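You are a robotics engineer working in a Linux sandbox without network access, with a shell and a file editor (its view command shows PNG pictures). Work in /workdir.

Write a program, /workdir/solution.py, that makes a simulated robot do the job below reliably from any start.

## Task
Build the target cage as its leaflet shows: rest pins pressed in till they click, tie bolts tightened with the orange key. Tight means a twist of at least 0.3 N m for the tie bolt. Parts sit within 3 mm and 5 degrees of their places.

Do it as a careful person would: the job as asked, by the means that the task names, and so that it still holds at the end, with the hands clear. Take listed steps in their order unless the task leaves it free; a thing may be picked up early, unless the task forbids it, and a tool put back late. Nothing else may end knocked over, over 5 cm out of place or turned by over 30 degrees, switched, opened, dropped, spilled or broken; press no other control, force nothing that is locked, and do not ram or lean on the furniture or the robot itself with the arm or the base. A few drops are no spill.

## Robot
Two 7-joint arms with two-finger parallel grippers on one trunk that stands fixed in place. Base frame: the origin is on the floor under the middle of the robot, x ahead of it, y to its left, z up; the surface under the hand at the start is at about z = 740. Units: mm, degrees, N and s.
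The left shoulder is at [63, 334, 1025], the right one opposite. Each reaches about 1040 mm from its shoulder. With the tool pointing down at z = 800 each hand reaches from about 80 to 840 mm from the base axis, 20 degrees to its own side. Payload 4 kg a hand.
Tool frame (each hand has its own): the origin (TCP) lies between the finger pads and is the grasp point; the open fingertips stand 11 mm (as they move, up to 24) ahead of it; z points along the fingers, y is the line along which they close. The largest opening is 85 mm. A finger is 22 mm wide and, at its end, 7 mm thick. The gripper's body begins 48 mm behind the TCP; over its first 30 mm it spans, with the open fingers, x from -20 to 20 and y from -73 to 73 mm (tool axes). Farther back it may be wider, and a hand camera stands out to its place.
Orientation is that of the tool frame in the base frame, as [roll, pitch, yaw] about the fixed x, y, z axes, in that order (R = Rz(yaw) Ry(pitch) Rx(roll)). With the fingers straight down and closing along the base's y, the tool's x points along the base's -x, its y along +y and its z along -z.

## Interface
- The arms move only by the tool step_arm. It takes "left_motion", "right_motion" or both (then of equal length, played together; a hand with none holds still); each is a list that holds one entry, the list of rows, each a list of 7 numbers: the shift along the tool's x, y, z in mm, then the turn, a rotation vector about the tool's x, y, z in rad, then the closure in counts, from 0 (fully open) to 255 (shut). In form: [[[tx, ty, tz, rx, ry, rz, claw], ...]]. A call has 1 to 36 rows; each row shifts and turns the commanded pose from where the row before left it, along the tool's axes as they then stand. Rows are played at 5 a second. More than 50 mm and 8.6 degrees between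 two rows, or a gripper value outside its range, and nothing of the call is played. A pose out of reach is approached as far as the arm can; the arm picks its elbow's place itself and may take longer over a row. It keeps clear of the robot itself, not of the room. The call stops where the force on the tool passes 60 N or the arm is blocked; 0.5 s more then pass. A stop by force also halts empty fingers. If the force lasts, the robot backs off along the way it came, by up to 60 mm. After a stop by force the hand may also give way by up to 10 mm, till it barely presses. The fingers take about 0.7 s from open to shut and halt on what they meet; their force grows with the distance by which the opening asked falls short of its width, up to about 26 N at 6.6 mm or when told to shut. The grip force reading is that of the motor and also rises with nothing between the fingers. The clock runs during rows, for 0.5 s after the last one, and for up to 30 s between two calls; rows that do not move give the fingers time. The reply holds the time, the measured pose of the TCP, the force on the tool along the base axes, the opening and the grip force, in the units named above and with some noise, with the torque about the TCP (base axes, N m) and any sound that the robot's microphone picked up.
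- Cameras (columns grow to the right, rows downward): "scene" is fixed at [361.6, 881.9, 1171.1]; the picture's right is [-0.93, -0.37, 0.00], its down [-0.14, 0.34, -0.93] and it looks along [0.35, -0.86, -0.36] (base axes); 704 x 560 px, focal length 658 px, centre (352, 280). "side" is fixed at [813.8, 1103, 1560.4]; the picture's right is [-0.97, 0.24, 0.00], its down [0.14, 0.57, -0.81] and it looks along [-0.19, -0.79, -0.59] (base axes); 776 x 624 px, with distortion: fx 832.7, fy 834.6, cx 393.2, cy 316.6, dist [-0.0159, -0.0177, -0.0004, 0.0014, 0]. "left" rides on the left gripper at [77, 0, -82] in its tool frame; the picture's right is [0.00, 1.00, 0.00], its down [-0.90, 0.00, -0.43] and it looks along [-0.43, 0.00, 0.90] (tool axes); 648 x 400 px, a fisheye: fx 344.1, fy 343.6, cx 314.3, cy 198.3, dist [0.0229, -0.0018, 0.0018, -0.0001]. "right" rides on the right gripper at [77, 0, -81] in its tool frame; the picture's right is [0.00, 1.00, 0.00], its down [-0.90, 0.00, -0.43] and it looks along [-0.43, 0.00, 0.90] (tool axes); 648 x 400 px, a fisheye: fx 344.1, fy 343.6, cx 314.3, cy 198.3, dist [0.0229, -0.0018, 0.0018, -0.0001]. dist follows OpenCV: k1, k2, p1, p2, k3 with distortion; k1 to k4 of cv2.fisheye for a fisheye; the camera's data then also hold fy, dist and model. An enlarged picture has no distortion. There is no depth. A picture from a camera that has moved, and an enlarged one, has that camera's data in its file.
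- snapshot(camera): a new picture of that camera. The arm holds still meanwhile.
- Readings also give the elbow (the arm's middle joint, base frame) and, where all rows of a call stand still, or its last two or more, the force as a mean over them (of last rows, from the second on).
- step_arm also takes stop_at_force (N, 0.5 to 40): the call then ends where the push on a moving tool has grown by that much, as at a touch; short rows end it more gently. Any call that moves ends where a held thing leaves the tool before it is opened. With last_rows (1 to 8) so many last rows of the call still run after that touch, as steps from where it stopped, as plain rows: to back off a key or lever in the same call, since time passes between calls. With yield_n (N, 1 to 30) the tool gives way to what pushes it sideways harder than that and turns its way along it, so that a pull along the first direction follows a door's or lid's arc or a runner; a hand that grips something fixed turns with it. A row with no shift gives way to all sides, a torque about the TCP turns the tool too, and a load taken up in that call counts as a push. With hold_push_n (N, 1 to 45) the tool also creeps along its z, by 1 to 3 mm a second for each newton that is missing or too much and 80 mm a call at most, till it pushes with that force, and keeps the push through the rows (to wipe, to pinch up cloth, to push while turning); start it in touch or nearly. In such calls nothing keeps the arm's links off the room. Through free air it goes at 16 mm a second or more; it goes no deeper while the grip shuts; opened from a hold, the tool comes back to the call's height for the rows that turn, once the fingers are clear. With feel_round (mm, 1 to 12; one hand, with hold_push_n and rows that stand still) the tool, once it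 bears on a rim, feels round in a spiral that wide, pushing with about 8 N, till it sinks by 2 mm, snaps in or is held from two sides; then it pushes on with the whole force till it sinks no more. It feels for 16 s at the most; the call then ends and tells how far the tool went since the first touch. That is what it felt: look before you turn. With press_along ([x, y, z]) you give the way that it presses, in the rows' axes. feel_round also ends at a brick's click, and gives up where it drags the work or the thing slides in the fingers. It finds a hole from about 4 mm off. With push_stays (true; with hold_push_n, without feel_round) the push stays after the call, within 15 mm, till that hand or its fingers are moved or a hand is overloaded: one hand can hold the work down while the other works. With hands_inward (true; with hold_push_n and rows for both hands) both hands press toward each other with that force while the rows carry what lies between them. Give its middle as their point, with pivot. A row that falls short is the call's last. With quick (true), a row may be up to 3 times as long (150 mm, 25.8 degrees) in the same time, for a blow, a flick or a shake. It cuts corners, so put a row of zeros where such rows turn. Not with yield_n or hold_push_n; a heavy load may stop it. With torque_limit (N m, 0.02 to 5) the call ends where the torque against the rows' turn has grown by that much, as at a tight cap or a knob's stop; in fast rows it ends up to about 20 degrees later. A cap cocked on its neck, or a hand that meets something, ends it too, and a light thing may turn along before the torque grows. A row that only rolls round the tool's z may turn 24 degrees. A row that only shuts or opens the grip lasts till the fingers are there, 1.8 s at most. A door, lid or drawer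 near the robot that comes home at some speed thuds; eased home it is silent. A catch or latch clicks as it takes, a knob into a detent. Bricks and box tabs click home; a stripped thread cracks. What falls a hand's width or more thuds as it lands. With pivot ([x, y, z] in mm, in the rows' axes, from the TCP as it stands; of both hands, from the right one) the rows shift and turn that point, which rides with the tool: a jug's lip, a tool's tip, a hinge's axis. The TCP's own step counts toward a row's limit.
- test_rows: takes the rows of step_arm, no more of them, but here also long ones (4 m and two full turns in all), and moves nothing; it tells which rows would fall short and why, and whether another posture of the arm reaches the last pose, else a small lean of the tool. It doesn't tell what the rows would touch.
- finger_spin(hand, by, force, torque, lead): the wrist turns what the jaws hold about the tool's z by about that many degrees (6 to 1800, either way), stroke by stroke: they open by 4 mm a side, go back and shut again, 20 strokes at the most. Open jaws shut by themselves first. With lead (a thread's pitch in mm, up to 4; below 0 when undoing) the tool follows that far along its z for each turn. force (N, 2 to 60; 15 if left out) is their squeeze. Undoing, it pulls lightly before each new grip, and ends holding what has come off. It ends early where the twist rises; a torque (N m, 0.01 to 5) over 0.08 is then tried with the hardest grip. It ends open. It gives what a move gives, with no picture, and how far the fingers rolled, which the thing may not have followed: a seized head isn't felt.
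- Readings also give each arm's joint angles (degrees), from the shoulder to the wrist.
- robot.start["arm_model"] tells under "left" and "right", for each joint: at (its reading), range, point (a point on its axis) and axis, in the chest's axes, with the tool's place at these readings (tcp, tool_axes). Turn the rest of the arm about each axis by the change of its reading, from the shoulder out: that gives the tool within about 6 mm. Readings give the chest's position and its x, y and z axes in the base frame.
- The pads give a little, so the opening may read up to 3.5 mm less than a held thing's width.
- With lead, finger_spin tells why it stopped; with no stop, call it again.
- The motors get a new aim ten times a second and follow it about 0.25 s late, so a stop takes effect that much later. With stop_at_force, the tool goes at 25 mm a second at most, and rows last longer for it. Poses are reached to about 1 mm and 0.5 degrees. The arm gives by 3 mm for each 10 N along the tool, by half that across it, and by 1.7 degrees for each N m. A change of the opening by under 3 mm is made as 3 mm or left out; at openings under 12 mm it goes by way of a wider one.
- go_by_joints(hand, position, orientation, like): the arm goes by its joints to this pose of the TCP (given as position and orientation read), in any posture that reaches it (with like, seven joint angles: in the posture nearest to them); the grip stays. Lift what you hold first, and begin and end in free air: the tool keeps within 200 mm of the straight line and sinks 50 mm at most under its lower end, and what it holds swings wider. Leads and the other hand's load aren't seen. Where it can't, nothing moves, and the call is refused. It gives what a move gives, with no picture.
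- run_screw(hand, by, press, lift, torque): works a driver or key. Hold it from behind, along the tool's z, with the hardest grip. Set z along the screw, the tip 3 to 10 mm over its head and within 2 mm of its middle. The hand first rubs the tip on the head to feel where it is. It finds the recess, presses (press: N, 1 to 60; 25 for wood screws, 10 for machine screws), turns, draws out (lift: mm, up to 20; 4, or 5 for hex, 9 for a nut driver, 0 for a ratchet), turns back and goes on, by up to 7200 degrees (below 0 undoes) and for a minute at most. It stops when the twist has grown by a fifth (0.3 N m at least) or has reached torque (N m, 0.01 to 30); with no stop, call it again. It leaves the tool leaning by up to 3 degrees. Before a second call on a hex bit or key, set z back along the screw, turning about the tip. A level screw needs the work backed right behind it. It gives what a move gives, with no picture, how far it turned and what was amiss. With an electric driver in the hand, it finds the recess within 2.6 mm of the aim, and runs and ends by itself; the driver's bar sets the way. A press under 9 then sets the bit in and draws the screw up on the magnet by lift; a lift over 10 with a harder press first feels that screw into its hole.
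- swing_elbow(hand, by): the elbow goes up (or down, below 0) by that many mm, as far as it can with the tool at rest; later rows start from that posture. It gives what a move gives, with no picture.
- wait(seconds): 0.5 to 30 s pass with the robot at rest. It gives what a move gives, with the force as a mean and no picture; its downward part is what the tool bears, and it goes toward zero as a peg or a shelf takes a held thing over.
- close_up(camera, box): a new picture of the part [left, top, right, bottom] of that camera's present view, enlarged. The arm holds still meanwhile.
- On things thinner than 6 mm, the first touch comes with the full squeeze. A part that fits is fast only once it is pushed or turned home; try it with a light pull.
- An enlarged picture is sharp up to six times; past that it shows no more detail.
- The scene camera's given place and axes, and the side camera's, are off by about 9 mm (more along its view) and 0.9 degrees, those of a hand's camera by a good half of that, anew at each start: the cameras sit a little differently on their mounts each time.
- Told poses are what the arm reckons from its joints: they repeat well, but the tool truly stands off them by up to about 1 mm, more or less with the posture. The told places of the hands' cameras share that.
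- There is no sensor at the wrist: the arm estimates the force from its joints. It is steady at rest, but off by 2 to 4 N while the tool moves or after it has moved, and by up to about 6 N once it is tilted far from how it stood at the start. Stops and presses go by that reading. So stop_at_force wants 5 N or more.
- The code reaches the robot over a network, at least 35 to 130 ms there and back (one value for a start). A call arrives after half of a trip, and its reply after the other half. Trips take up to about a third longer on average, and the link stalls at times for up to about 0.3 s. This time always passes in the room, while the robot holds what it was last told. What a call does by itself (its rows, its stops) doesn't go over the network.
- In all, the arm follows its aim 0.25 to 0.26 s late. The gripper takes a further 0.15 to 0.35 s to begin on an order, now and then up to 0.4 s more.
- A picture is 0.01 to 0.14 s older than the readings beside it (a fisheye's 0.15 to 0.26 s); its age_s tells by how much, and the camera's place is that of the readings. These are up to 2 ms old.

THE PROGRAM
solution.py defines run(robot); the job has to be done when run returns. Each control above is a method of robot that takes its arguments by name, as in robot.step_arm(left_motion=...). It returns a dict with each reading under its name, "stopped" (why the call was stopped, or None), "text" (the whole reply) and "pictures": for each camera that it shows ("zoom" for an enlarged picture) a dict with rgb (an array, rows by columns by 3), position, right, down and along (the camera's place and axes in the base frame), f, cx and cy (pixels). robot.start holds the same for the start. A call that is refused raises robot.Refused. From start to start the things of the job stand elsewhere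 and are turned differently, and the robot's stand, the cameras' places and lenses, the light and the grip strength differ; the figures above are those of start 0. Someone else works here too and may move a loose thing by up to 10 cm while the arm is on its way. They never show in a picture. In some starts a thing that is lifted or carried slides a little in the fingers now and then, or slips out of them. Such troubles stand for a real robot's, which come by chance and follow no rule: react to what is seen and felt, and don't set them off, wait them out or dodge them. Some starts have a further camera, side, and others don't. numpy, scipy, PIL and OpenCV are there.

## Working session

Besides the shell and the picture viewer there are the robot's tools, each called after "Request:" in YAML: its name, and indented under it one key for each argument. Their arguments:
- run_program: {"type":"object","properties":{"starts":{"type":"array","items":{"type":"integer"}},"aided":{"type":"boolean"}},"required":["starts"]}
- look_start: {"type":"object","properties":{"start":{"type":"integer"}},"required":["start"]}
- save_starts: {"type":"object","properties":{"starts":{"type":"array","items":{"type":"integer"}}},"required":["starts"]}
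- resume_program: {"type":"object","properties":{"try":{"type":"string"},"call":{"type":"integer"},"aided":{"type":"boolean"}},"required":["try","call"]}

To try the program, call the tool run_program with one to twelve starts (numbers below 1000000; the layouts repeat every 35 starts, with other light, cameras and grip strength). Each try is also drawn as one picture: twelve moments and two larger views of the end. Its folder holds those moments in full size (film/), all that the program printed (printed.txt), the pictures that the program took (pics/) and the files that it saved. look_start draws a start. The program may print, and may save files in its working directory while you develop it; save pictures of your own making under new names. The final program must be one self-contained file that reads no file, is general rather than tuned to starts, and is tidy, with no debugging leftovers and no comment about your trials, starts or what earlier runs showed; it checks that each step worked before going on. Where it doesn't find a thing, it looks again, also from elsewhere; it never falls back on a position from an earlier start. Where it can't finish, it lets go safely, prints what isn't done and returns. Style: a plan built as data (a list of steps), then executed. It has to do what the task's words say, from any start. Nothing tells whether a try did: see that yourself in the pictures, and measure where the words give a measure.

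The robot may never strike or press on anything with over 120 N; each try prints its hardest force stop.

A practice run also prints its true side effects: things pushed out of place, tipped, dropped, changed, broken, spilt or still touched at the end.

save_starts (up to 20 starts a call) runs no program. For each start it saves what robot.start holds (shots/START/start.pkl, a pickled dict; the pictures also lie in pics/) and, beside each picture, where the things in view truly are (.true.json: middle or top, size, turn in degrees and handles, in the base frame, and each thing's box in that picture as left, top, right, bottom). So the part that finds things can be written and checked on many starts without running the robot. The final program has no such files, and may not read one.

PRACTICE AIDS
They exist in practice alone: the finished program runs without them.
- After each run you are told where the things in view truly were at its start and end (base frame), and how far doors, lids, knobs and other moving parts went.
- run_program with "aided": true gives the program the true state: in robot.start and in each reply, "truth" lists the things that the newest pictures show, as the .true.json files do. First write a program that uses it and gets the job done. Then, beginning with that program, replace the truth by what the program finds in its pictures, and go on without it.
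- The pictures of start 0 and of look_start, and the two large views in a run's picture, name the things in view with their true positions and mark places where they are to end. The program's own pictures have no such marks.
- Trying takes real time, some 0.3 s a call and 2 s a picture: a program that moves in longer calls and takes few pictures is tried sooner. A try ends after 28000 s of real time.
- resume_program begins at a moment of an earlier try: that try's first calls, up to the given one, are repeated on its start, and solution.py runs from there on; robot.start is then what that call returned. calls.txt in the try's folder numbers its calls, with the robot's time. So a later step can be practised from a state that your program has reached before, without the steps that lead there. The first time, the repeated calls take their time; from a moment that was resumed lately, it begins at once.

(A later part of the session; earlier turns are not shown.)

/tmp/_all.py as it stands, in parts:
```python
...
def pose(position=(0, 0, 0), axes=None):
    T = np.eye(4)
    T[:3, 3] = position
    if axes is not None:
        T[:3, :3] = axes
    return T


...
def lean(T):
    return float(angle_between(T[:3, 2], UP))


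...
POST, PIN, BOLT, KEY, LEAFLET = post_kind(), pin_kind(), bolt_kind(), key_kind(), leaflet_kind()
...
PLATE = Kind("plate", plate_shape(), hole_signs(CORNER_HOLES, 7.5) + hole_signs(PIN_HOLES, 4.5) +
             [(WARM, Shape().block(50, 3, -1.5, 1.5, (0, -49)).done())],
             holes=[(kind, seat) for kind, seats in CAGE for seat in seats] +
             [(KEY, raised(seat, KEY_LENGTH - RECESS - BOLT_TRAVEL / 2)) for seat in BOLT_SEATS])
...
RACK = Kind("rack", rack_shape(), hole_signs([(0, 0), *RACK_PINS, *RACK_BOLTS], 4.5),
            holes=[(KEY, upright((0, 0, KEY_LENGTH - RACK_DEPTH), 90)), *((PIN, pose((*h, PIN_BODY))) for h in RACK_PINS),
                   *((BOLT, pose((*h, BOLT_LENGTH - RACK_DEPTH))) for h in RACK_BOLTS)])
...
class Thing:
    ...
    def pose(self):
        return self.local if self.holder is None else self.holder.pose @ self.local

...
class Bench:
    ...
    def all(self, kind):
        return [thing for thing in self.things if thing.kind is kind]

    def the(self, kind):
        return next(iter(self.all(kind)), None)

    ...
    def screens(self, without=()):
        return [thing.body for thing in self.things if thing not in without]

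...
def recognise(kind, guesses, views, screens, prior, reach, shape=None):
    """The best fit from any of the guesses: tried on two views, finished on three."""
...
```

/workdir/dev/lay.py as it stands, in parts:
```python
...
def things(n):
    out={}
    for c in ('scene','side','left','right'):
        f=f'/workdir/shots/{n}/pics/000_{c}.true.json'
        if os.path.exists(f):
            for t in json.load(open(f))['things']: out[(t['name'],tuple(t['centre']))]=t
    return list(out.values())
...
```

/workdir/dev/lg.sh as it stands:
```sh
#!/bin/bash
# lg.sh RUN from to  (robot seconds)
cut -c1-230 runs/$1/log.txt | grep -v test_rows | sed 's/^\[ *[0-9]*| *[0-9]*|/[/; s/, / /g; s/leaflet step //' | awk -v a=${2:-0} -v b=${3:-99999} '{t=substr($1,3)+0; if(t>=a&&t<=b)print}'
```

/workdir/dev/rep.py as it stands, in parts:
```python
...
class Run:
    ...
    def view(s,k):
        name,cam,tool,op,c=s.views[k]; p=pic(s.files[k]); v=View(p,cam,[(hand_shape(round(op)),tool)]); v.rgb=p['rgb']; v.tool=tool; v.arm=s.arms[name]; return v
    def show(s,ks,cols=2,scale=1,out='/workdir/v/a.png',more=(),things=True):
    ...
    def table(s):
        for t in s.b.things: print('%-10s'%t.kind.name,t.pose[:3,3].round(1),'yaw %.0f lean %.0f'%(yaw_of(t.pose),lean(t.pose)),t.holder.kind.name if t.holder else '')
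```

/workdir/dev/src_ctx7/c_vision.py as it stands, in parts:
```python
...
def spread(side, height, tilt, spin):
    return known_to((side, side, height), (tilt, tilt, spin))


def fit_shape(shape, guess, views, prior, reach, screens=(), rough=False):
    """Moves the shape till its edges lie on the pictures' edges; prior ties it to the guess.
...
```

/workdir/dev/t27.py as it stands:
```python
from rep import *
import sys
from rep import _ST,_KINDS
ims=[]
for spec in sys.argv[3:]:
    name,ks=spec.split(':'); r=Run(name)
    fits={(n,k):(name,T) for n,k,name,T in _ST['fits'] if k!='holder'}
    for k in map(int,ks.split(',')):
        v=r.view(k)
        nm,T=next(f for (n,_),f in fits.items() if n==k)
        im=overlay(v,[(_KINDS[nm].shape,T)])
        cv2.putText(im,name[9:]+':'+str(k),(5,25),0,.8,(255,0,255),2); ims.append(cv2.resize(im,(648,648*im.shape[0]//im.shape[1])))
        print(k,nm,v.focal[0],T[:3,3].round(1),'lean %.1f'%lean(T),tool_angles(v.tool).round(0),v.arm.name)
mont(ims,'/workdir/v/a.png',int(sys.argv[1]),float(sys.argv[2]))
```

View /workdir/v/a.png

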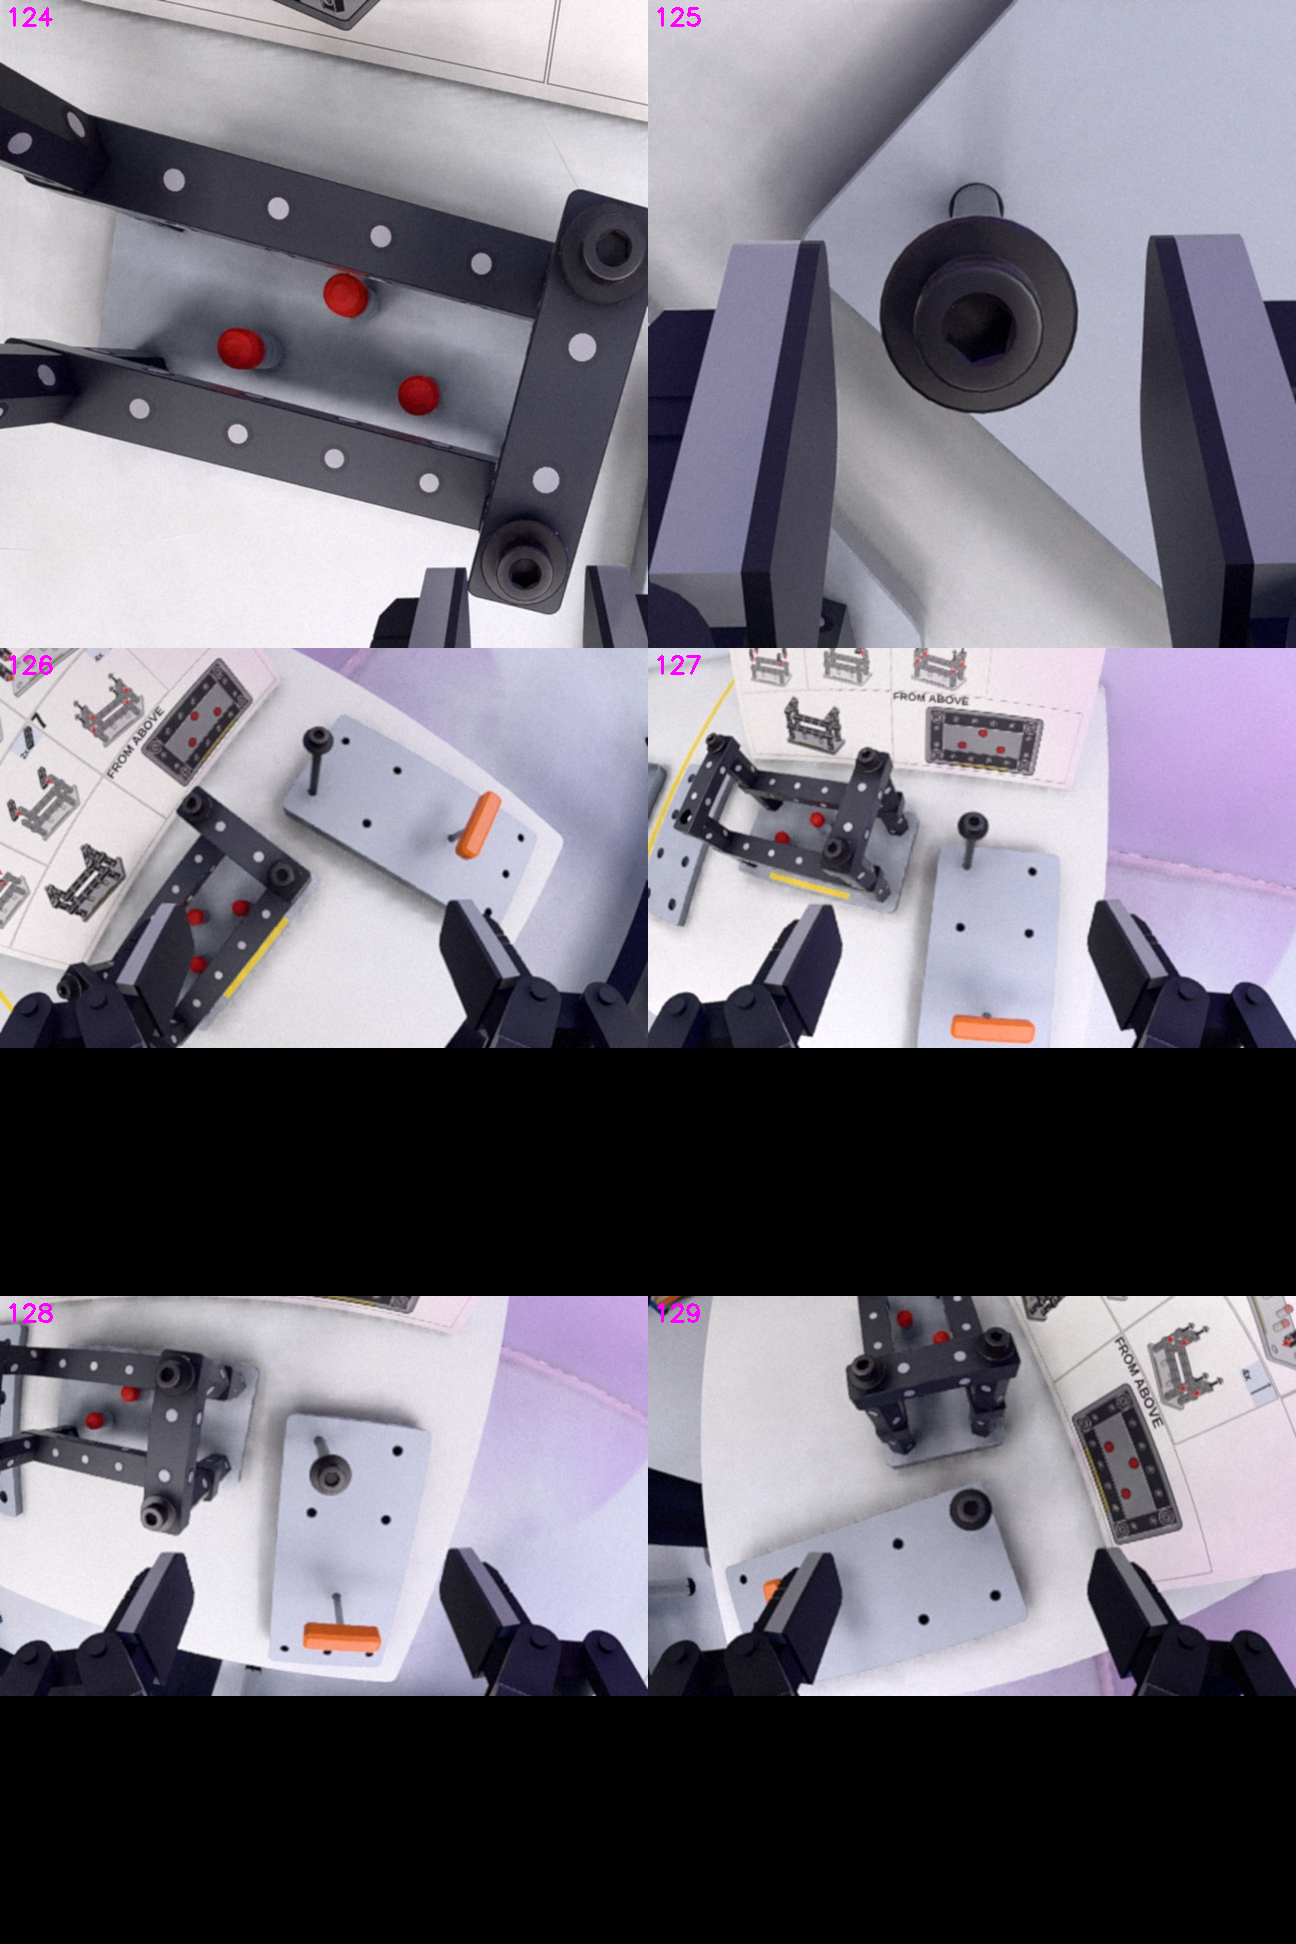

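```bash
cd /workdir/dev; ls ../runs/025_start11/ck5*; cat > t81.py <<'E'
from rep import *
import rep
r=Run('025_start11','ck513.pkl')
r.table()
b=r.b
views=[r.view(k) for k in (126,127,128,129)]
rack=b.the(RACK)
for t in list(b.all(BOLT)):
    if t.holder is not b.the(PLATE): print('was',t.pose.round(2)); b.things.remove(t)
for kind,local in RACK.holes:
    if kind is BOLT:
        T=rack.pose@local
        fit=recognise(kind,[T],views,b.screens(),spread(2,1.5,2,15),3.0)
        print(T[:3,3].round(1),fit.merit,fit.count,(fit.pose[:3,3]-T[:3,3]).round(1),lean(fit.pose))
        if fit.count>30:
          for v in views:
            f=fit_shape(kind.shape,T,[v],spread(4,3,3,15),5.0,b.screens()); print('   ',f.merit,f.count,(f.pose[:3,3]-T[:3,3]).round(1),lean(f.pose))
r.show([126,127,128,129],2,1,more=[(BOLT.shape,rack.pose@l) for k,l in RACK.holes if k is BOLT])
E
python t81.py; grep -n "tie bolt" ../runs/025_start11/printed.txt | head; sed -n 1,334p ../src/c_vision.py
```

```text
../runs/025_start11/ck505.pkl
../runs/025_start11/ck513.pkl
../runs/025_start11/ck527.pkl
../runs/025_start11/ck531.pkl
../runs/025_start11/ck544.pkl
../runs/025_start11/ck548.pkl
../runs/025_start11/ck573.pkl
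../runs/025_start11/ck580.pkl
../runs/025_start11/ck593.pkl
plate      [670.4 -47.5 754.3] yaw -91 lean 0 
rack       [ 536.5 -252.9  770.7] yaw 5 lean 0 
leaflet    [777.5 -98.6 740.7] yaw -87 lean 0 
post stand [638.6 174.  754.7] yaw 0 lean 0 
tray       [592.  402.8 740.7] yaw 0 lean 0 
key        [ 536.6 -252.9  830.4] yaw 96 lean 1 rack
rest pin   [658.9 -13.4 787.3] yaw -1 lean 0 plate
rest pin   [686.4 -47.8 787.3] yaw 29 lean 0 plate
rest pin   [658.  -81.4 787.3] yaw 29 lean 0 plate
tie bolt   [ 633.3 -127.   889.8] yaw 59 lean 0 plate
tie bolt   [ 705.3 -128.   889.8] yaw 59 lean 0 plate
tie bolt   [707.5  31.9 889.8] yaw 89 lean 0 plate
tie bolt   [ 672.1 -208.3  885.9] yaw 3 lean 0 rack
post       [707.5  31.9 776.8] yaw 29 lean 0 plate
long bar   [706.4 -48.  807.3] yaw 89 lean 0 plate
long bar   [634.4 -47.  807.3] yaw 89 lean 0 plate
short bar  [671.6  32.5 868.3] yaw 179 lean 0 plate
short bar  [ 669.3 -127.5  868.3] yaw 179 lean 0 plate
post       [707.5  31.9 837.8] yaw 149 lean 0 plate
post       [ 705.3 -128.   837.8] yaw 29 lean 0 plate
post       [ 633.3 -127.   837.8] yaw 149 lean 0 plate
post       [ 705.3 -128.   776.8] yaw 149 lean 180 plate
post       [635.6  33.  776.8] yaw 149 lean 0 plate
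post       [ 633.3 -127.   776.8] yaw 29 lean 0 plate
post       [635.6  33.  837.8] yaw -91 lean 0 plate
was [[   1.     -0.06    0.    672.06]
 [   0.06    1.     -0.   -208.32]
 [  -0.      0.      1.    885.93]
 [   0.      0.      0.      1.  ]]
[ 619.1 -277.3  885.7] 0.009566326528533054 15 [-0.  0. -0.] 0.00015189734538084771
[ 613.2 -213.6  885.7] 0.00861365951773957 13 [-0.  0.  0.] 0.00010560941883496207
[ 678.9 -271.8  885.7] 0.014729867459329794 17 [-0.  0.  0.] 0.0004285246342290187
[ 672.9 -208.1  885.7] 0.15833333333333333 38 [ 0. -0. -0.] 0.0015017378493996964
    0.3409090909090909 85 [-1.3 -1.2  0.1] 0.16323340980024814
    0.3562962962962963 96 [-0.1 -2.4 -0.1] 0.7730623700174967
    0.1388888888888889 25 [-0.5 -0.4 -0. ] 0.21764377862079534
    0.09843750000000001 21 [-1.2 -1.4 -0.2] 0.03659679418107546
1:drop in a tie bolt (4 of 4): the tie bolt has slipped out of the fingers
2:drop in a tie bolt (4 of 4): the tie bolt is not where it was
3:drop in a tie bolt (4 of 4): the tie bolt is not where it was
4:drop in a tie bolt (4 of 4): the tie bolt is not where it was
5:drop in a tie bolt (4 of 4): something is in the way of the fingers
6:drop in a tie bolt (4 of 4): the fingers did not get the tie bolt
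7:[1863| 228|t1065|c663|v164] GIVE UP drop in a tie bolt (4 of 4)
# ---------------------------------------------------------------- pictures, and fitting shapes to them

def told_pose(picture):
    u, _, v = np.linalg.svd(np.array([picture["right"], picture["down"], picture["along"]]).T)
    return pose(picture["position"], u @ v)


class View:
    """A picture, the pose of its camera (axes: right, down, along) and the (shape, pose) pairs that block its sight."""

    def __init__(self, picture, camera=None, screens=()):
        self.pose = told_pose(picture) if camera is None else camera
        self.screens = list(screens)
        self.focal = np.array([picture["f"], picture.get("fy", picture["f"])])
        self.centre = np.array([picture["cx"], picture["cy"]])
        self.lens = picture["dist"] if picture.get("model") == "fisheye" else None
        self.size = np.array(picture["rgb"].shape[1::-1])
        red, green, blue = cv2.split(cv2.GaussianBlur(picture["rgb"].astype(np.float32), (0, 0), 0.7))
        self.channels = [(red + green + blue) / 3, 200 * (red - blue) / (red + blue + 40)]

    def cues(self):
        """From 0 to 1 in each pixel: how much darker, and how much warmer in colour, it is than its surroundings."""
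        window = np.ones((int(0.2 * self.focal[0]),) * 2, np.uint8)
        grey, warm = self.channels
        ground = cv2.blur(cv2.morphologyEx(grey, cv2.MORPH_CLOSE, window), (9, 9))
        return [np.clip((0.75 - grey / (ground + 1)) / 0.25, 0, 1), np.clip((warm - np.median(warm) - 20) / 40, 0, 1)]

    def silhouettes(self):
        return [150 - 50 * self.cues[GREY], 50 * self.cues[WARM]]

    def open_pixels(self, screens=()):
        """1 where none of the screens is in the picture."""
        mask = np.ones(self.size[::-1], np.float32)
        for shape, T in self.screens + list(screens):
            for corners in shape.corners:
                points = carry(T, corners)
                if (carry(inverse(self.pose), points)[:, 2] > 5).all():
                    outline = cv2.convexHull(self.project(points).round().astype(np.int32))
                    cv2.fillConvexPoly(mask, outline, 0.0)
        return cv2.erode(mask, np.ones((5, 5), np.uint8))

    @property
    def eye(self):
        return self.pose[:3, 3]

    def project(self, points):
        q = carry(inverse(self.pose), points)
        if self.lens is None:
            return self.centre + self.focal * q[..., :2] / np.maximum(q[..., 2:], 1e-3)
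        angle = np.arctan2(np.linalg.norm(q[..., :2], axis=-1), q[..., 2])
        bent = angle * np.polyval(np.r_[self.lens[::-1], 1], angle ** 2)
        return self.centre + self.focal * unit(q[..., :2]) * bent[..., None]

    def rays(self, pixels):
        flat = (np.asarray(pixels, float) - self.centre) / self.focal
        if self.lens is None:
            return unit(np.concatenate([flat, np.ones_like(flat[..., :1])], -1)) @ self.pose[:3, :3].T
        angle = bent = np.linalg.norm(flat, axis=-1, keepdims=True)
        for _ in range(5):
            angle = bent / np.polyval(np.r_[self.lens[::-1], 1], angle ** 2)
        return np.concatenate([unit(flat) * np.sin(angle), np.cos(angle)], -1) @ self.pose[:3, :3].T

    def on_level(self, pixels, z):
        rays = self.rays(pixels)
        return self.eye + rays * (z - self.eye[2]) / np.minimum(rays[..., 2:], -1e-3)

    def inside(self, pixels, margin=0.0):
        return np.all((pixels >= margin) & (pixels <= self.size - 1 - margin), -1)


def sample(image, pixels):
    pixels = np.asarray(pixels, np.float32)
    flat = pixels.reshape(-1, 2)
    padded = np.pad(flat, ((0, -len(flat) % 1024), (0, 0))).reshape(-1, 1024, 2)
    values = cv2.remap(image, padded, None, cv2.INTER_LINEAR, borderMode=cv2.BORDER_REPLICATE)
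    return values.reshape(-1, *image.shape[2:])[:len(flat)].reshape(pixels.shape[:-1] + image.shape[2:])


def passes_near(shape, T, eye, points, margin):
    """For each solid and each point: whether the line of sight comes within margin of the ball around the solid."""
    lengths, middles = np.linalg.norm(points - eye, axis=1), carry(T, shape.middles) - eye
    ahead = middles @ ((points - eye) / lengths[:, None]).T
    nearest = np.clip(ahead, 0, lengths)
    return np.sum(middles ** 2, 1)[:, None] - 2 * ahead * nearest + nearest ** 2 < (shape.radii[:, None] + margin) ** 2


def hidden(shape, T, eye, points, margin):
    """Which points the shape, grown by margin, hides from the eye; a solid that houses the eye hides nothing."""
    result = np.zeros(len(points), bool)
    start, steps = carry(inverse(T), eye), (points - eye) @ T[:3, :3]
    lengths = np.linalg.norm(steps, axis=1)
    for planes, near in zip(shape.solids, passes_near(shape, T, eye, points, 3)):
        near = np.flatnonzero(near & ~result)
        depth = margin - planes[:, 3] - planes[:, :3] @ start
        if len(near) and depth.min() < 0:
            rate = steps[near] @ planes[:, :3].T
            cut = depth / np.where(np.abs(rate) < 1e-9, 1e-9, rate)
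            enter = np.where(rate < -1e-9, cut, 0).max(1)
            leave = np.where(rate < -1e-9, 1, cut).min(1)
            result[near] = enter < np.minimum(leave, 1 - max(margin, 0) * 3 / lengths[near])
    return result


def visible_edges(shape, T, view, screens):
    """Indices of the shape's edge points that the view should show."""
    sight = unit(carry(inverse(T), view.eye) - shape.point)
    facing_1, facing_2 = np.sum(sight * shape.face_1, 1), np.sum(sight * shape.face_2, 1)
    grazing = np.clip(1.5 * distance(view.pose, T) / view.focal[0], 0.12, 0.25)
    shown = np.where(shape.outline_only, facing_1 * facing_2 < 0, np.maximum(facing_1, facing_2) > grazing)
    index = np.flatnonzero(shown & (np.abs(np.sum(sight * shape.tangent, 1)) < np.cos(np.radians(shape.end_on))))
    points = carry(T, shape.point[index])
    keep = view.inside(view.project(points), 4)
    index, points = index[keep], points[keep]
    covered = hidden(shape, T, view.eye, points + 1.5 * unit(view.eye - points), -0.12)
    for other, place in screens:
        covered |= hidden(other, place, view.eye, points, 0.5)
    return index[~covered]


INDEPENDENT_POINTS = 40


@dataclass
class Matches:
    """Edge points found in a picture: each has to lie in a plane through the camera."""
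    index: np.ndarray
    normal: np.ndarray
    found: np.ndarray
    eye: np.ndarray
    pixel: float


def match_edges(shape, T, view, index, reach, rough=False):
    points = carry(T, shape.point[index])
    pixels = view.project(points)
    along = unit(view.project(points + 0.1 * shape.tangent[index] @ T[:3, :3].T) - pixels)
    across = along[:, ::-1] * [1, -1]
    outward = view.project(points + 0.1 * shape.outward[index] @ T[:3, :3].T) - pixels
    across *= np.where(np.sum(across * outward, 1) < 0, -1, 1)[:, None]
    pixel = float(np.median(np.linalg.norm(points - view.eye, axis=1)) / view.focal[0])
    width = int(np.ceil(reach / pixel)) + 1
    offsets = np.arange(-width - 2, width + 3)
    grid = pixels[:, None, None] + offsets[:, None, None] * across[:, None, None] + \
        np.array([-1.0, 0, 1])[:, None] * along[:, None, None]
    warm = shape.channel[index][:, None] == WARM
    images = view.silhouettes if rough else view.channels
    profile = np.where(warm, *(sample(images[c], grid).mean(2) for c in (WARM, GREY)))
    slope = (profile[:, 2:] - profile[:, :-2]) / 2
    tone = shape.tone[index][:, None]
    slope = np.where(tone == EITHER, np.abs(slope), slope * tone)
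    peak = slope[:, 1:-1]
    contrast = peak / np.where(warm, 150, profile[:, 2:-2] + 50)
    valid = (peak >= slope[:, :-2]) & (peak > slope[:, 2:]) & (contrast > 0.022)
    merit = valid * np.sqrt(np.clip(contrast, 0, 0.25)) * np.exp(-0.7 * (offsets[2:-2] / width) ** 2)
    best, rows = merit.argmax(1), np.arange(len(index))
    before, at, after = (slope[rows, best + k] for k in range(3))
    offset = offsets[2:-2][best] + 0.5 * (before - after) / np.minimum(before - 2 * at + after, -1e-6)
    spot = pixels + across * np.clip(offset, -width - 1, width + 1)[:, None]
    normal = unit(np.cross(view.rays(spot), view.rays(spot + along)))
    normal *= np.sign(np.sum(normal * (view.rays(spot + across) - view.rays(spot)), 1))[:, None]
    return Matches(index, normal, merit[rows, best] > 0, view.eye, pixel)


def misfit(shape, T, matches):
    """The edge points' distances from their planes, and how these change with a twist of T."""
    points = carry(T, shape.point[matches.index])
    rates = np.c_[matches.normal, np.cross(points - T[:3, 3], matches.normal)]
    return np.sum(matches.normal * (points - matches.eye), 1), rates


@dataclass
class Fit:
    pose: np.ndarray
    support: float = 0.0
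    mark_support: float = 0.0
    count: int = 0      # edge points that were found
    shown: int = 0      # those that should be
    information: np.ndarray = field(default_factory=lambda: np.zeros((6, 6)))

    @property
    def merit(self):
        """From 0 to 1: how well the pictures bear the pose out."""
        return (2 * self.support + self.mark_support) / 3 * min(1.0, self.count / 40)

    def weight(self):
        """By which to rank fits to the same pictures."""
        return self.merit * self.count


def known_to(shifts, turns, axes=np.eye(3)):
    """The information matrix of a pose that is known to these mm along, and degrees about, the given axes."""
    frame = np.kron(np.eye(2), axes)
    return frame @ np.diag(1 / np.r_[shifts, np.radians(turns)] ** 2) @ frame.T


def spread(side, height, tilt, spin):
    return known_to((side, side, height), (tilt, tilt, spin))


def fit_shape(shape, guess, views, prior, reach, screens=(), rough=False):
    """Moves the shape till its edges lie on the pictures' edges; prior ties it to the guess.

    A rough fit heeds only the outline of what is dark or warm, and so finds its way from farther off.
    """
    T, result = guess, Fit(guess)
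    finest = max(3.0 if rough else shape.play, 1.2 * np.mean([np.linalg.norm(v.eye - T[:3, 3]) / v.focal[0] for v in views]))
    rounds = max(1, int(np.ceil(np.log(max(reach / finest, 1)) / np.log(1.6))))
    outline = carry(T, shape.point[::max(1, len(shape.point) // 80)])
    blocking = [[body for body in [*screens, *view.screens] if passes_near(*body, view.eye, outline, 15).any()] for view in views]
    for width in np.r_[[reach] * (1 + rough), np.geomspace(max(reach, finest), finest, rounds + 1)]:
        indices = [visible_edges(shape, T, view, bodies) for view, bodies in zip(views, blocking)]
        if rough:
            indices = [index[shape.outline_only[index] * shape.tone[index] != 0] for index in indices]
        found = [match_edges(shape, T, view, index, width, rough) for view, index in zip(views, indices) if len(index) > 5]
        if not found:
            return Fit(guess)
        for _ in range(3):
            errors, rates = (np.concatenate(a) for a in zip(*(misfit(shape, T, m) for m in found)))
            weights = np.concatenate([m.found * np.where(shape.tone[m.index] == EITHER, 0.4, 1.0) for m in found])
            weights = weights / (1 + (errors / (0.4 * width)) ** 2) ** 2 / max(width, finest) ** 2
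            weights *= min(1.0, INDEPENDENT_POINTS * len(found) / len(weights))
            information = rates.T @ (rates * weights[:, None])
            pull = rates.T @ (errors * weights) + prior @ twist_between(guess, T)
            T = twisted(T, -np.linalg.solve(information + prior, pull))
        good = np.concatenate([m.found for m in found]) & (np.abs(errors) < finest)
        marks = np.concatenate([shape.group[m.index] >= MARKS for m in found])
        mark_support = good[marks].mean() if marks.sum() > 8 else good.mean()
        result = Fit(T, good.mean(), mark_support, int(good.sum()), len(good), information)
    return result


def fit_apart(shape, guess, views, prior, reach, screens):
    """As fit_shape, but view by view, since no two views agree to a hair; the results are then joined."""
    fits = [fit_shape(shape, guess, [view], prior, reach, screens) for view in views]
    doubt, information, pull = np.linalg.inv(spread(0.8, 0.8, 0.5, 0.5)), np.zeros((6, 6)), np.zeros(6)
    for fit in fits:
        trust = np.linalg.inv(np.eye(6) + fit.information @ doubt) * fit.merit ** 2
        information += trust @ fit.information
        pull += trust @ (fit.information + prior) @ twist_between(guess, fit.pose)
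    supports = np.average([(fit.support, fit.mark_support) for fit in fits], 0, [fit.shown + 1e-6 for fit in fits])
    counts = np.sum([(fit.count, fit.shown) for fit in fits], 0)
    return Fit(twisted(guess, np.linalg.solve(information + prior, pull)), *supports, *counts)


def seat_camera(sightings, mounting):
    """From (view, fit) pairs of one level thing, and the information on the camera's mounting that there is so far:

    the camera's true pose in its supposed frame, the new information, the thing's pose, and how ill each pair agrees.
    """
    thing = first = sightings[-1][1].pose
    correction, prior = np.zeros(6), spread(30, 30, 0.3, 10)
    for _ in range(3):
        normal, discords = np.zeros((12, 12)), []
        normal[:6, :6], normal[6:, 6:] = prior, mounting
        pull = np.r_[prior @ twist_between(thing, aligned(first, UP)), -mounting @ correction]
        for view, fit in sightings:
            camera = view.pose @ twisted(np.eye(4), correction)
            seen = camera @ inverse(view.pose) @ fit.pose
            axes, lever, error = camera[:3, :3], seen[:3, 3] - camera[:3, 3], twist_between(thing, seen)
            rates = np.c_[np.eye(6), -np.block([[axes, np.cross(axes.T, lever).T], [np.zeros((3, 3)), axes]])]
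            doubt = np.linalg.inv(fit.information + spread(50, 50, 9, 9)) + np.linalg.inv(spread(0.4, 0.4, 0.1, 0.1))
            normal += rates.T @ np.linalg.solve(doubt, rates)
            pull += rates.T @ np.linalg.solve(doubt, error)
            discords.append(np.sqrt(error @ np.linalg.solve(doubt, error)))
        step = np.linalg.solve(normal, pull)
        thing, correction = twisted(thing, step[:6]), correction + step[6:]
    return twisted(np.eye(4), correction), np.linalg.inv(np.linalg.inv(normal)[6:, 6:]), thing, discords


class Chart:
    """The bench from above, put together from several views: what is dark or warm at each height."""

    def __init__(self, views, frame, halves, screens=(), cell=2.5):
        """It reaches by halves along the x and y of frame."""
        steps = np.meshgrid(*(np.arange(-half, half + 1, cell) for half in halves), [0.0])
        self.cell, self.yaw, self.grid = cell, yaw_of(frame), carry(frame, np.concatenate(steps, -1))[..., :2]
        self.views = [(view, view.open_pixels(screens)) for view in views]
        self.layers = {}

    def layer(self, channel, z):
        """The cue where nearly all the views that show a spot agree on it."""
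        if (channel, z) not in self.layers:
            size = self.grid.shape[:2]
            points = np.dstack([self.grid, np.full(size, z)])[::4, ::4]
            spots = np.moveaxis(np.indices(size)[::-1], 0, -1).astype(np.float32) / 4
            total, weights = np.zeros((2, *size), np.float32)
            for view, mask in self.views:
                coarse = np.dstack([view.project(points), 1e5 / np.sum((points - view.eye) ** 2, -1)]).astype(np.float32)
                fine = cv2.remap(coarse, spots, None, cv2.INTER_LINEAR, borderMode=cv2.BORDER_REPLICATE)
                cue, seen = (cv2.remap(image, fine[..., 0], fine[..., 1], cv2.INTER_LINEAR) for image in (view.cues[channel], mask))
                weight = seen * (1.3 - cue) * fine[..., 2]
                total, weights = total + weight * cue, weights + weight
            self.layers[channel, z] = total / np.maximum(weights, 1e-9)
        return self.layers[channel, z]

    def pattern(self, signs):
        """For level cuts through the (channel, shape, pose) signs: weights for a cue's mean inside less that just outside."""
        half = int(max(np.linalg.norm(carry(T, sign.hull)[:, :2], axis=1).max() for _, sign, T in signs) / self.cell) + 5
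        spots = np.moveaxis(np.mgrid[-half:half + 1, -half:half + 1][::-1], 0, -1) * self.cell
        cuts = {}
        for channel, sign, T in signs:
            heights = carry(T, sign.hull)[:, 2]
            for z in np.linspace(heights.min(), heights.max(), 2 * int(np.clip(np.ptp(heights) / 14, 1, 3)) + 1)[1::2]:
                points = carry(inverse(T), np.dstack([spots, np.full(spots.shape[:2], z)]))
                inside = np.any([(points @ planes[:, :3].T + planes[:, 3]).max(-1) < 0 for planes in sign.solids], 0)
                cuts[channel, 2 * round(z / 2)] = inside | cuts.get((channel, 2 * round(z / 2)), False)
        for (channel, z), inside in cuts.items():
            if inside.any():
                weights = inside / inside.sum()
                for axis, way in itertools.product((0, 1), (1, -1)):
                    beside = (np.roll(inside, 2 * way, axis) | np.roll(inside, 3 * way, axis)) & ~(inside | np.roll(inside, way, axis))
                    weights = weights - beside / beside.sum() / 4
                yield channel, z, weights.astype(np.float32)

    def peaks(self, signs, yaws, count):
        """The best (score, shift and turn on the bench) for signs that are given as they stand over the origin."""
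        pattern = list(self.pattern(signs))
        best = np.full(self.grid.shape[:2], -1.0, np.float32)
        best_yaw = np.zeros_like(best)
        for yaw in yaws:
            score = 0
            for channel, z, weights in pattern:
                turning = cv2.getRotationMatrix2D((len(weights) // 2,) * 2, float(self.yaw - yaw), 1)
                score += cv2.filter2D(self.layer(channel, z), -1, cv2.warpAffine(weights, turning, weights.shape)) / len(pattern)
            best_yaw[score > best] = yaw
            best = np.maximum(best, score)
        found = []
        for _ in range(count):
            row, column = np.unravel_index(best.argmax(), best.shape)
            found.append((float(best[row, column]), upright((*self.grid[row, column], 0), best_yaw[row, column])))
            cv2.circle(best, (int(column), int(row)), 6, -1.0, -1)
        return found
```

```bash
cd /workdir/dev; python t27.py 3 0.8 025_start10:152,154,157,159; cd ..; dev/lg.sh 025_start31 880 1560 | grep -v "holder plate"
```

```text
152 tie bolt 1466.5 [ 746.2  170.6 1028.8] lean 0.1 [-11.  35.  -0.] left
154 tie bolt 1481.5 [745.7 141.5 888.2] lean 1.0 [-10.  35.  -0.] left
157 tie bolt 1465.1 [ 719.3   46.5 1030.4] lean 0.1 [-25.  35.   0.] left
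159 tie bolt 1478.5 [732.7  70.9 888.1] lean 0.8 [-25.  35.   0.] left
[t886|c610|v154] lower 127.5 0.19 0.19 [0.85 0.32] [-3.1 -0.2 2.4] 
[t891|c615|v156] inspect tie bolt 0.81 82 [-0.03 0.04 0.43 -0.04 0.43 0.01] | err [0.2 -0.6 1.0] -137.0 0
[t891|c615|v156] STEP drop in a tie bolt (2 of 4)
[t894|c619|v157] take tie bolt right 25.0 0.99 94 [0.87 1.31 0.21 -0.08 0.24 -0.04] | err [0.4 -1.2 1.1] -89.0 0
[t899|c622|v157] grip 11.1 [0.05 -0.57 1.02]
[t901|c623|v157] TROUBLE the tie bolt has slipped out of the fingers 
[t901|c623|v157] STEP take stock after a surprise
[t920|c637|v161] review 4 False {}
[t920|c637|v161] STEP drop in a tie bolt (2 of 4)
[t926|c641|v162] take tie bolt right 25.0 0.97 91 [-0.36 -0.06 0.2 0.19 0.24 -0.02] | err [-0.2 0.2 1.1] -86.0 0
[t932|c644|v162] grip 11.5 [-0.26 0.18 -0.26]
[t938|c648|v163] tip 0.85 45 0.98 0.88 245
[t938|c648|v163] load tie bolt 0.99 45 [-0.23 -0.18 -0.11 -0.07 0.02 -0.0] | err [-0.0 0.1 0.3] 0.0 0
[t952|c653|v164] lower 127.5 0.03 0.03 [-1.25 0.27] [1.7 0.6 3.9] 
[t955|c658|v166] inspect tie bolt 0.76 77 [0.39 0.17 0.21 0.06 0.57 0.01] | err [-0.8 -0.6 0.8] -1.0 0
[t955|c658|v166] STEP drop in a tie bolt (3 of 4)
[t959|c662|v167] take tie bolt right 15.0 0.99 142 [-0.59 -0.33 0.3 -0.13 0.05 -0.14] | err [-0.3 -0.4 1.2] -89.0 0
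[t964|c665|v167] grip 13.3 [0.63 -0.51 -0.62]
[t967|c668|v167]   ! step_arm thud stopped in row 1 (right hand): the held thing left the tool; the commanded pose is now the measured one
[t967|c668|v167] TROUBLE the tie bolt has slipped out of the fingers 
[t967|c668|v167] STEP take stock after a surprise
[t982|c682|v171] review 4 False {'tie bolt': 1}
[t982|c682|v171] review 4 True {}
[t982|c682|v171] STEP drop in a tie bolt (3 of 4)
[t1016|c686|v172] take tie bolt right 15.0 0.99 155 [-0.29 0.28 0.36 0.21 -0.74 0.02]
[t1021|c689|v172] grip 11.5 [0.01 0.31 0.72]
[t1026|c693|v173] tip 0.8 42 1.0 1.0 260
[t1026|c693|v173] load tie bolt 0.98 42 [-0.12 -0.14 -0.28 -0.17 0.25 -0.0]
[t1040|c698|v174] lower 127.5 0.27 0.27 [-0.64 0.37] [1.6 1.3 -0.4] 
[t1044|c703|v176] inspect tie bolt 0.84 94 [0.01 0.45 0.7 0.2 -0.04 0.16] | err [0.2 0.3 -16.6] 164.0 0
[t1044|c703|v176] STEP drop in a tie bolt (4 of 4)
[t1044|c704|v176] dislodge snatch tie bolt [752.28 -226.12 772.68] 1.77 [2.6 20.0 -0.0] [0.0 0.0 0.0]
[t1068|c717|v176] STEP take stock after a surprise
[t1089|c730|v180] review 4 False {}
[t1089|c730|v180] STEP drop in a tie bolt (4 of 4)
[t1097|c734|v181] take tie bolt right -30.0 0.93 243 [-0.28 -0.19 -1.15 -0.18 -1.17 0.14] | err [-0.5 0.1 1.0] -164.0 87
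[t1103|c737|v181] grip 8.1 [-0.05 -0.09 0.16]
[t1109|c741|v182] load tie bolt 0.93 144 [-0.02 -0.07 -0.13 -0.03 -0.07 -0.05] | err [-0.4 -0.5 0.6] 132.0 0
[t1109|c742|v183] holder rack 0.94 78 86 [-0.43 -0.6 -0.11] 1.34 0.04
[t1115|c744|v183] lower 26.0 0.32 0.32 [0.49 -0.07] [-0.4 -0.3 2.9] 
[t1119|c749|v185] holder rack 0.73 53 68 [-0.22 1.17 -0.09] 0.7 0.03
[t1119|c749|v185] inspect tie bolt 0.25 76 [2.07 1.71 -4.24 -4.56 6.11 0.48]
[t1119|c749|v185] TROUBLE the tie bolt is not where it was put 
[t1119|c749|v185] STEP take stock after a surprise
[t1128|c752|v185]   ! step_arm thud thud None
[t1138|c762|v189] review 4 False {}
[t1138|c762|v189] STEP drop in a tie bolt (4 of 4)
[t1143|c765|v189] unwind right [-17.1 37.0 17.5 60.8 135.1 -91.1 -77.3] [634.36 -406.04 1070.62]
[t1153|c767|v189] dislodge snatch tie bolt [700.43 -146.64 751.27] 3.56 [-89.67 -10.0 0.0] [0.0 0.0 0.0]
[t1179|c781|v189] STEP take stock after a surprise
[t1195|c794|v193] review 4 False {}
[t1195|c794|v193] STEP drop in a tie bolt (4 of 4)
[t1201|c798|v194] take tie bolt right -30.0 0.93 250 [0.13 -0.13 -1.16 -0.59 -1.24 0.06] | err [-0.0 0.4 1.0] 175.0 87
[t1206|c801|v194] grip 8.1 [0.45 0.02 0.09]
[t1214|c805|v195] load tie bolt 0.89 132 [-0.1 0.01 -0.1 0.02 0.23 0.03] | err [0.1 0.2 0.9] 73.0 0
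[t1214|c806|v196] holder rack 0.55 22 22 [-0.42 0.29 -0.02] 1.19 0.01
[t1220|c808|v196] lower 26.0 -0.08 -0.08 [-0.36 -0.03] [-0.1 0.6 5.0] 
[t1224|c813|v198] holder rack 0.13 11 24 [-0.96 0.39 -0.01] 1.19 0.0
[t1224|c813|v198] inspect tie bolt 0.36 94 [4.07 -1.71 -4.73 3.57 8.24 0.34]
[t1224|c813|v198] TROUBLE the tie bolt is not where it was put 
[t1224|c813|v198] STEP take stock after a surprise
[t1226|c814|v198]   ! step_arm thud None
[t1228|c817|v198] unwind right [72.6 61.1 101.7 100.9 115.9 -38.8 -174.2] [675.04 -272.49 1070.68]
[t1254|c830|v202] review 4 False {}
[t1254|c830|v202] STEP drop in a tie bolt (4 of 4)
[t1254|c831|v202] dislodge snatch tie bolt [830.11 -327.66 749.26] 1.63 [-20.2 20.0 0.0] [0.0 0.0 0.0]
[t1283|c844|v202] STEP take stock after a surprise
[t1287|c848|v202] unwind right [35.4 20.8 29.2 81.7 150.4 -84.0 -78.5] [466.27 -107.62 1070.64]
[t1326|c866|v206] review 4 False {}
[t1326|c866|v206] STEP drop in a tie bolt (4 of 4)
[t1332|c870|v207] take tie bolt right -30.0 0.88 230 [-0.51 -0.56 -1.19 -0.25 -0.91 0.1] | err [0.0 -0.3 1.0] -167.0 87
[t1338|c873|v207] grip 8.1 [-0.63 -0.53 -0.21]
[t1341|c876|v207]   ! step_arm thud stopped in row 7 (right hand): the held thing left the tool; the commanded pose is now the measured one
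[t1341|c876|v207] TROUBLE the tie bolt has slipped out of the fingers 
[t1341|c876|v207] STEP take stock after a surprise
[t1358|c890|v211] review 4 False {}
[t1358|c890|v211] STEP drop in a tie bolt (4 of 4)
[t1363|c893|v211] unwind right [131.3 -65.2 69.1 85.5 40.3 85.8 43.3] [507.85 -219.81 1070.66]
[t1377|c898|v212] take tie bolt right -30.0 0.94 249 [-0.77 -0.41 -1.72 -0.72 0.07 0.29] | err [-0.1 0.4 1.0] -175.0 87
[t1382|c901|v212] grip 8.1 [-0.16 -0.51 -0.34]
[t1389|c905|v213] load tie bolt 0.82 122 [0.01 -0.12 -0.21 -0.05 -0.23 -0.07] | err [-0.8 0.3 0.8] 61.0 0
[t1389|c906|v214] holder rack 0.4 16 16 [-0.22 0.32 -0.01] 1.29 0.0
[t1393|c908|v214] lower 26.0 25.9 25.9 [0.31 -0.29] [0.0 0.5 0.3] 
[t1396|c911|v215] load tie bolt 0.82 124 [0.23 -0.03 0.05 -0.03 -0.41 -0.04] | err [-0.6 0.6 0.6] 61.0 0
[t1396|c912|v216] holder rack 0.35 14 14 [-0.68 0.4 -0.01] 1.28 0.0
[t1402|c914|v216] lower 26.0 0.3 0.3 [0.69 -0.28] [-0.1 0.7 -0.1] 
[t1406|c919|v218] holder rack 0.55 22 22 [-0.41 0.2 -0.02] 1.18 0.01
[t1406|c919|v218] inspect tie bolt 0.13 38 [8.24 -4.94 -5.82 5.82 9.49 -0.55]
[t1406|c919|v218] TROUBLE the tie bolt is not where it was put 
[t1406|c919|v218] STEP take stock after a surprise
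[t1420|c932|v222] review 4 False {}
[t1420|c932|v222] STEP drop in a tie bolt (4 of 4)
[t1420|c933|v222] dislodge snatch tie bolt [834.68 -341.67 749.38] 1.34 [-22.05 20.0 0.0] [0.0 0.0 0.0]
[t1448|c946|v222] STEP take stock after a surprise
[t1478|c963|v226] review 4 False {}
[t1478|c963|v226] STEP drop in a tie bolt (4 of 4)
[t1484|c967|v227] take tie bolt right -30.0 0.9 233 [-0.87 0.26 -1.56 -8.26 27.92 1.85] | err [0.4 0.8 1.0] -165.0 87
[t1490|c970|v227] grip 8.1 [0.43 0.75 0.39]
[t1493|c973|v227]   ! step_arm None stopped in row 5 (right hand): the held thing left the tool; the commanded pose is now the measured one
[t1493|c973|v227] TROUBLE the tie bolt has slipped out of the fingers 
[t1493|c973|v227] STEP take stock after a surprise
[t1511|c987|v231] review 4 False {}
[t1511|c987|v231] STEP drop in a tie bolt (4 of 4)
[t1515|c990|v231] unwind right [135.5 -64.9 68.8 86.2 40.0 85.7 43.2] [493.1 -184.56 1070.73]
[t1529|c995|v232] take tie bolt right -30.0 0.92 248 [-0.35 -0.64 -0.66 -0.25 -0.15 0.16] | err [0.3 0.5 1.0] -177.0 87
[t1535|c998|v232] grip 8.1 [-0.6 0.15 0.19]
[t1542|c1002|v233] load tie bolt 0.9 139 [0.11 -0.12 -0.03 -0.05 -0.16 -0.07] | err [-0.5 0.4 0.9] 9.0 0
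[t1542|c1003|v234] holder rack 0.4 16 16 [-0.53 0.33 -0.01] 1.31 0.0
[t1549|c1005|v234] lower 26.0 0.33 0.33 [0.18 -0.0] [0.5 0.4 1.0] 
[t1553|c1010|v236] holder rack 0.51 21 22 [-0.97 0.5 -0.01] 1.42 0.0
[t1553|c1010|v236] inspect tie bolt 0.99 98 [-1.49 1.41 0.1 0.21 0.08 -0.01] | err [-1.3 1.2 1.0] 13.0 0
[t1553|c1010|v236] STEP drop in a tie bolt (4 of 4)
[t1556|c1014|v237] take tie bolt right 20.0 0.99 105 [1.13 -0.54 0.13 -0.06 0.13 -0.02] | err [-0.3 0.6 1.1] 13.0 0
```

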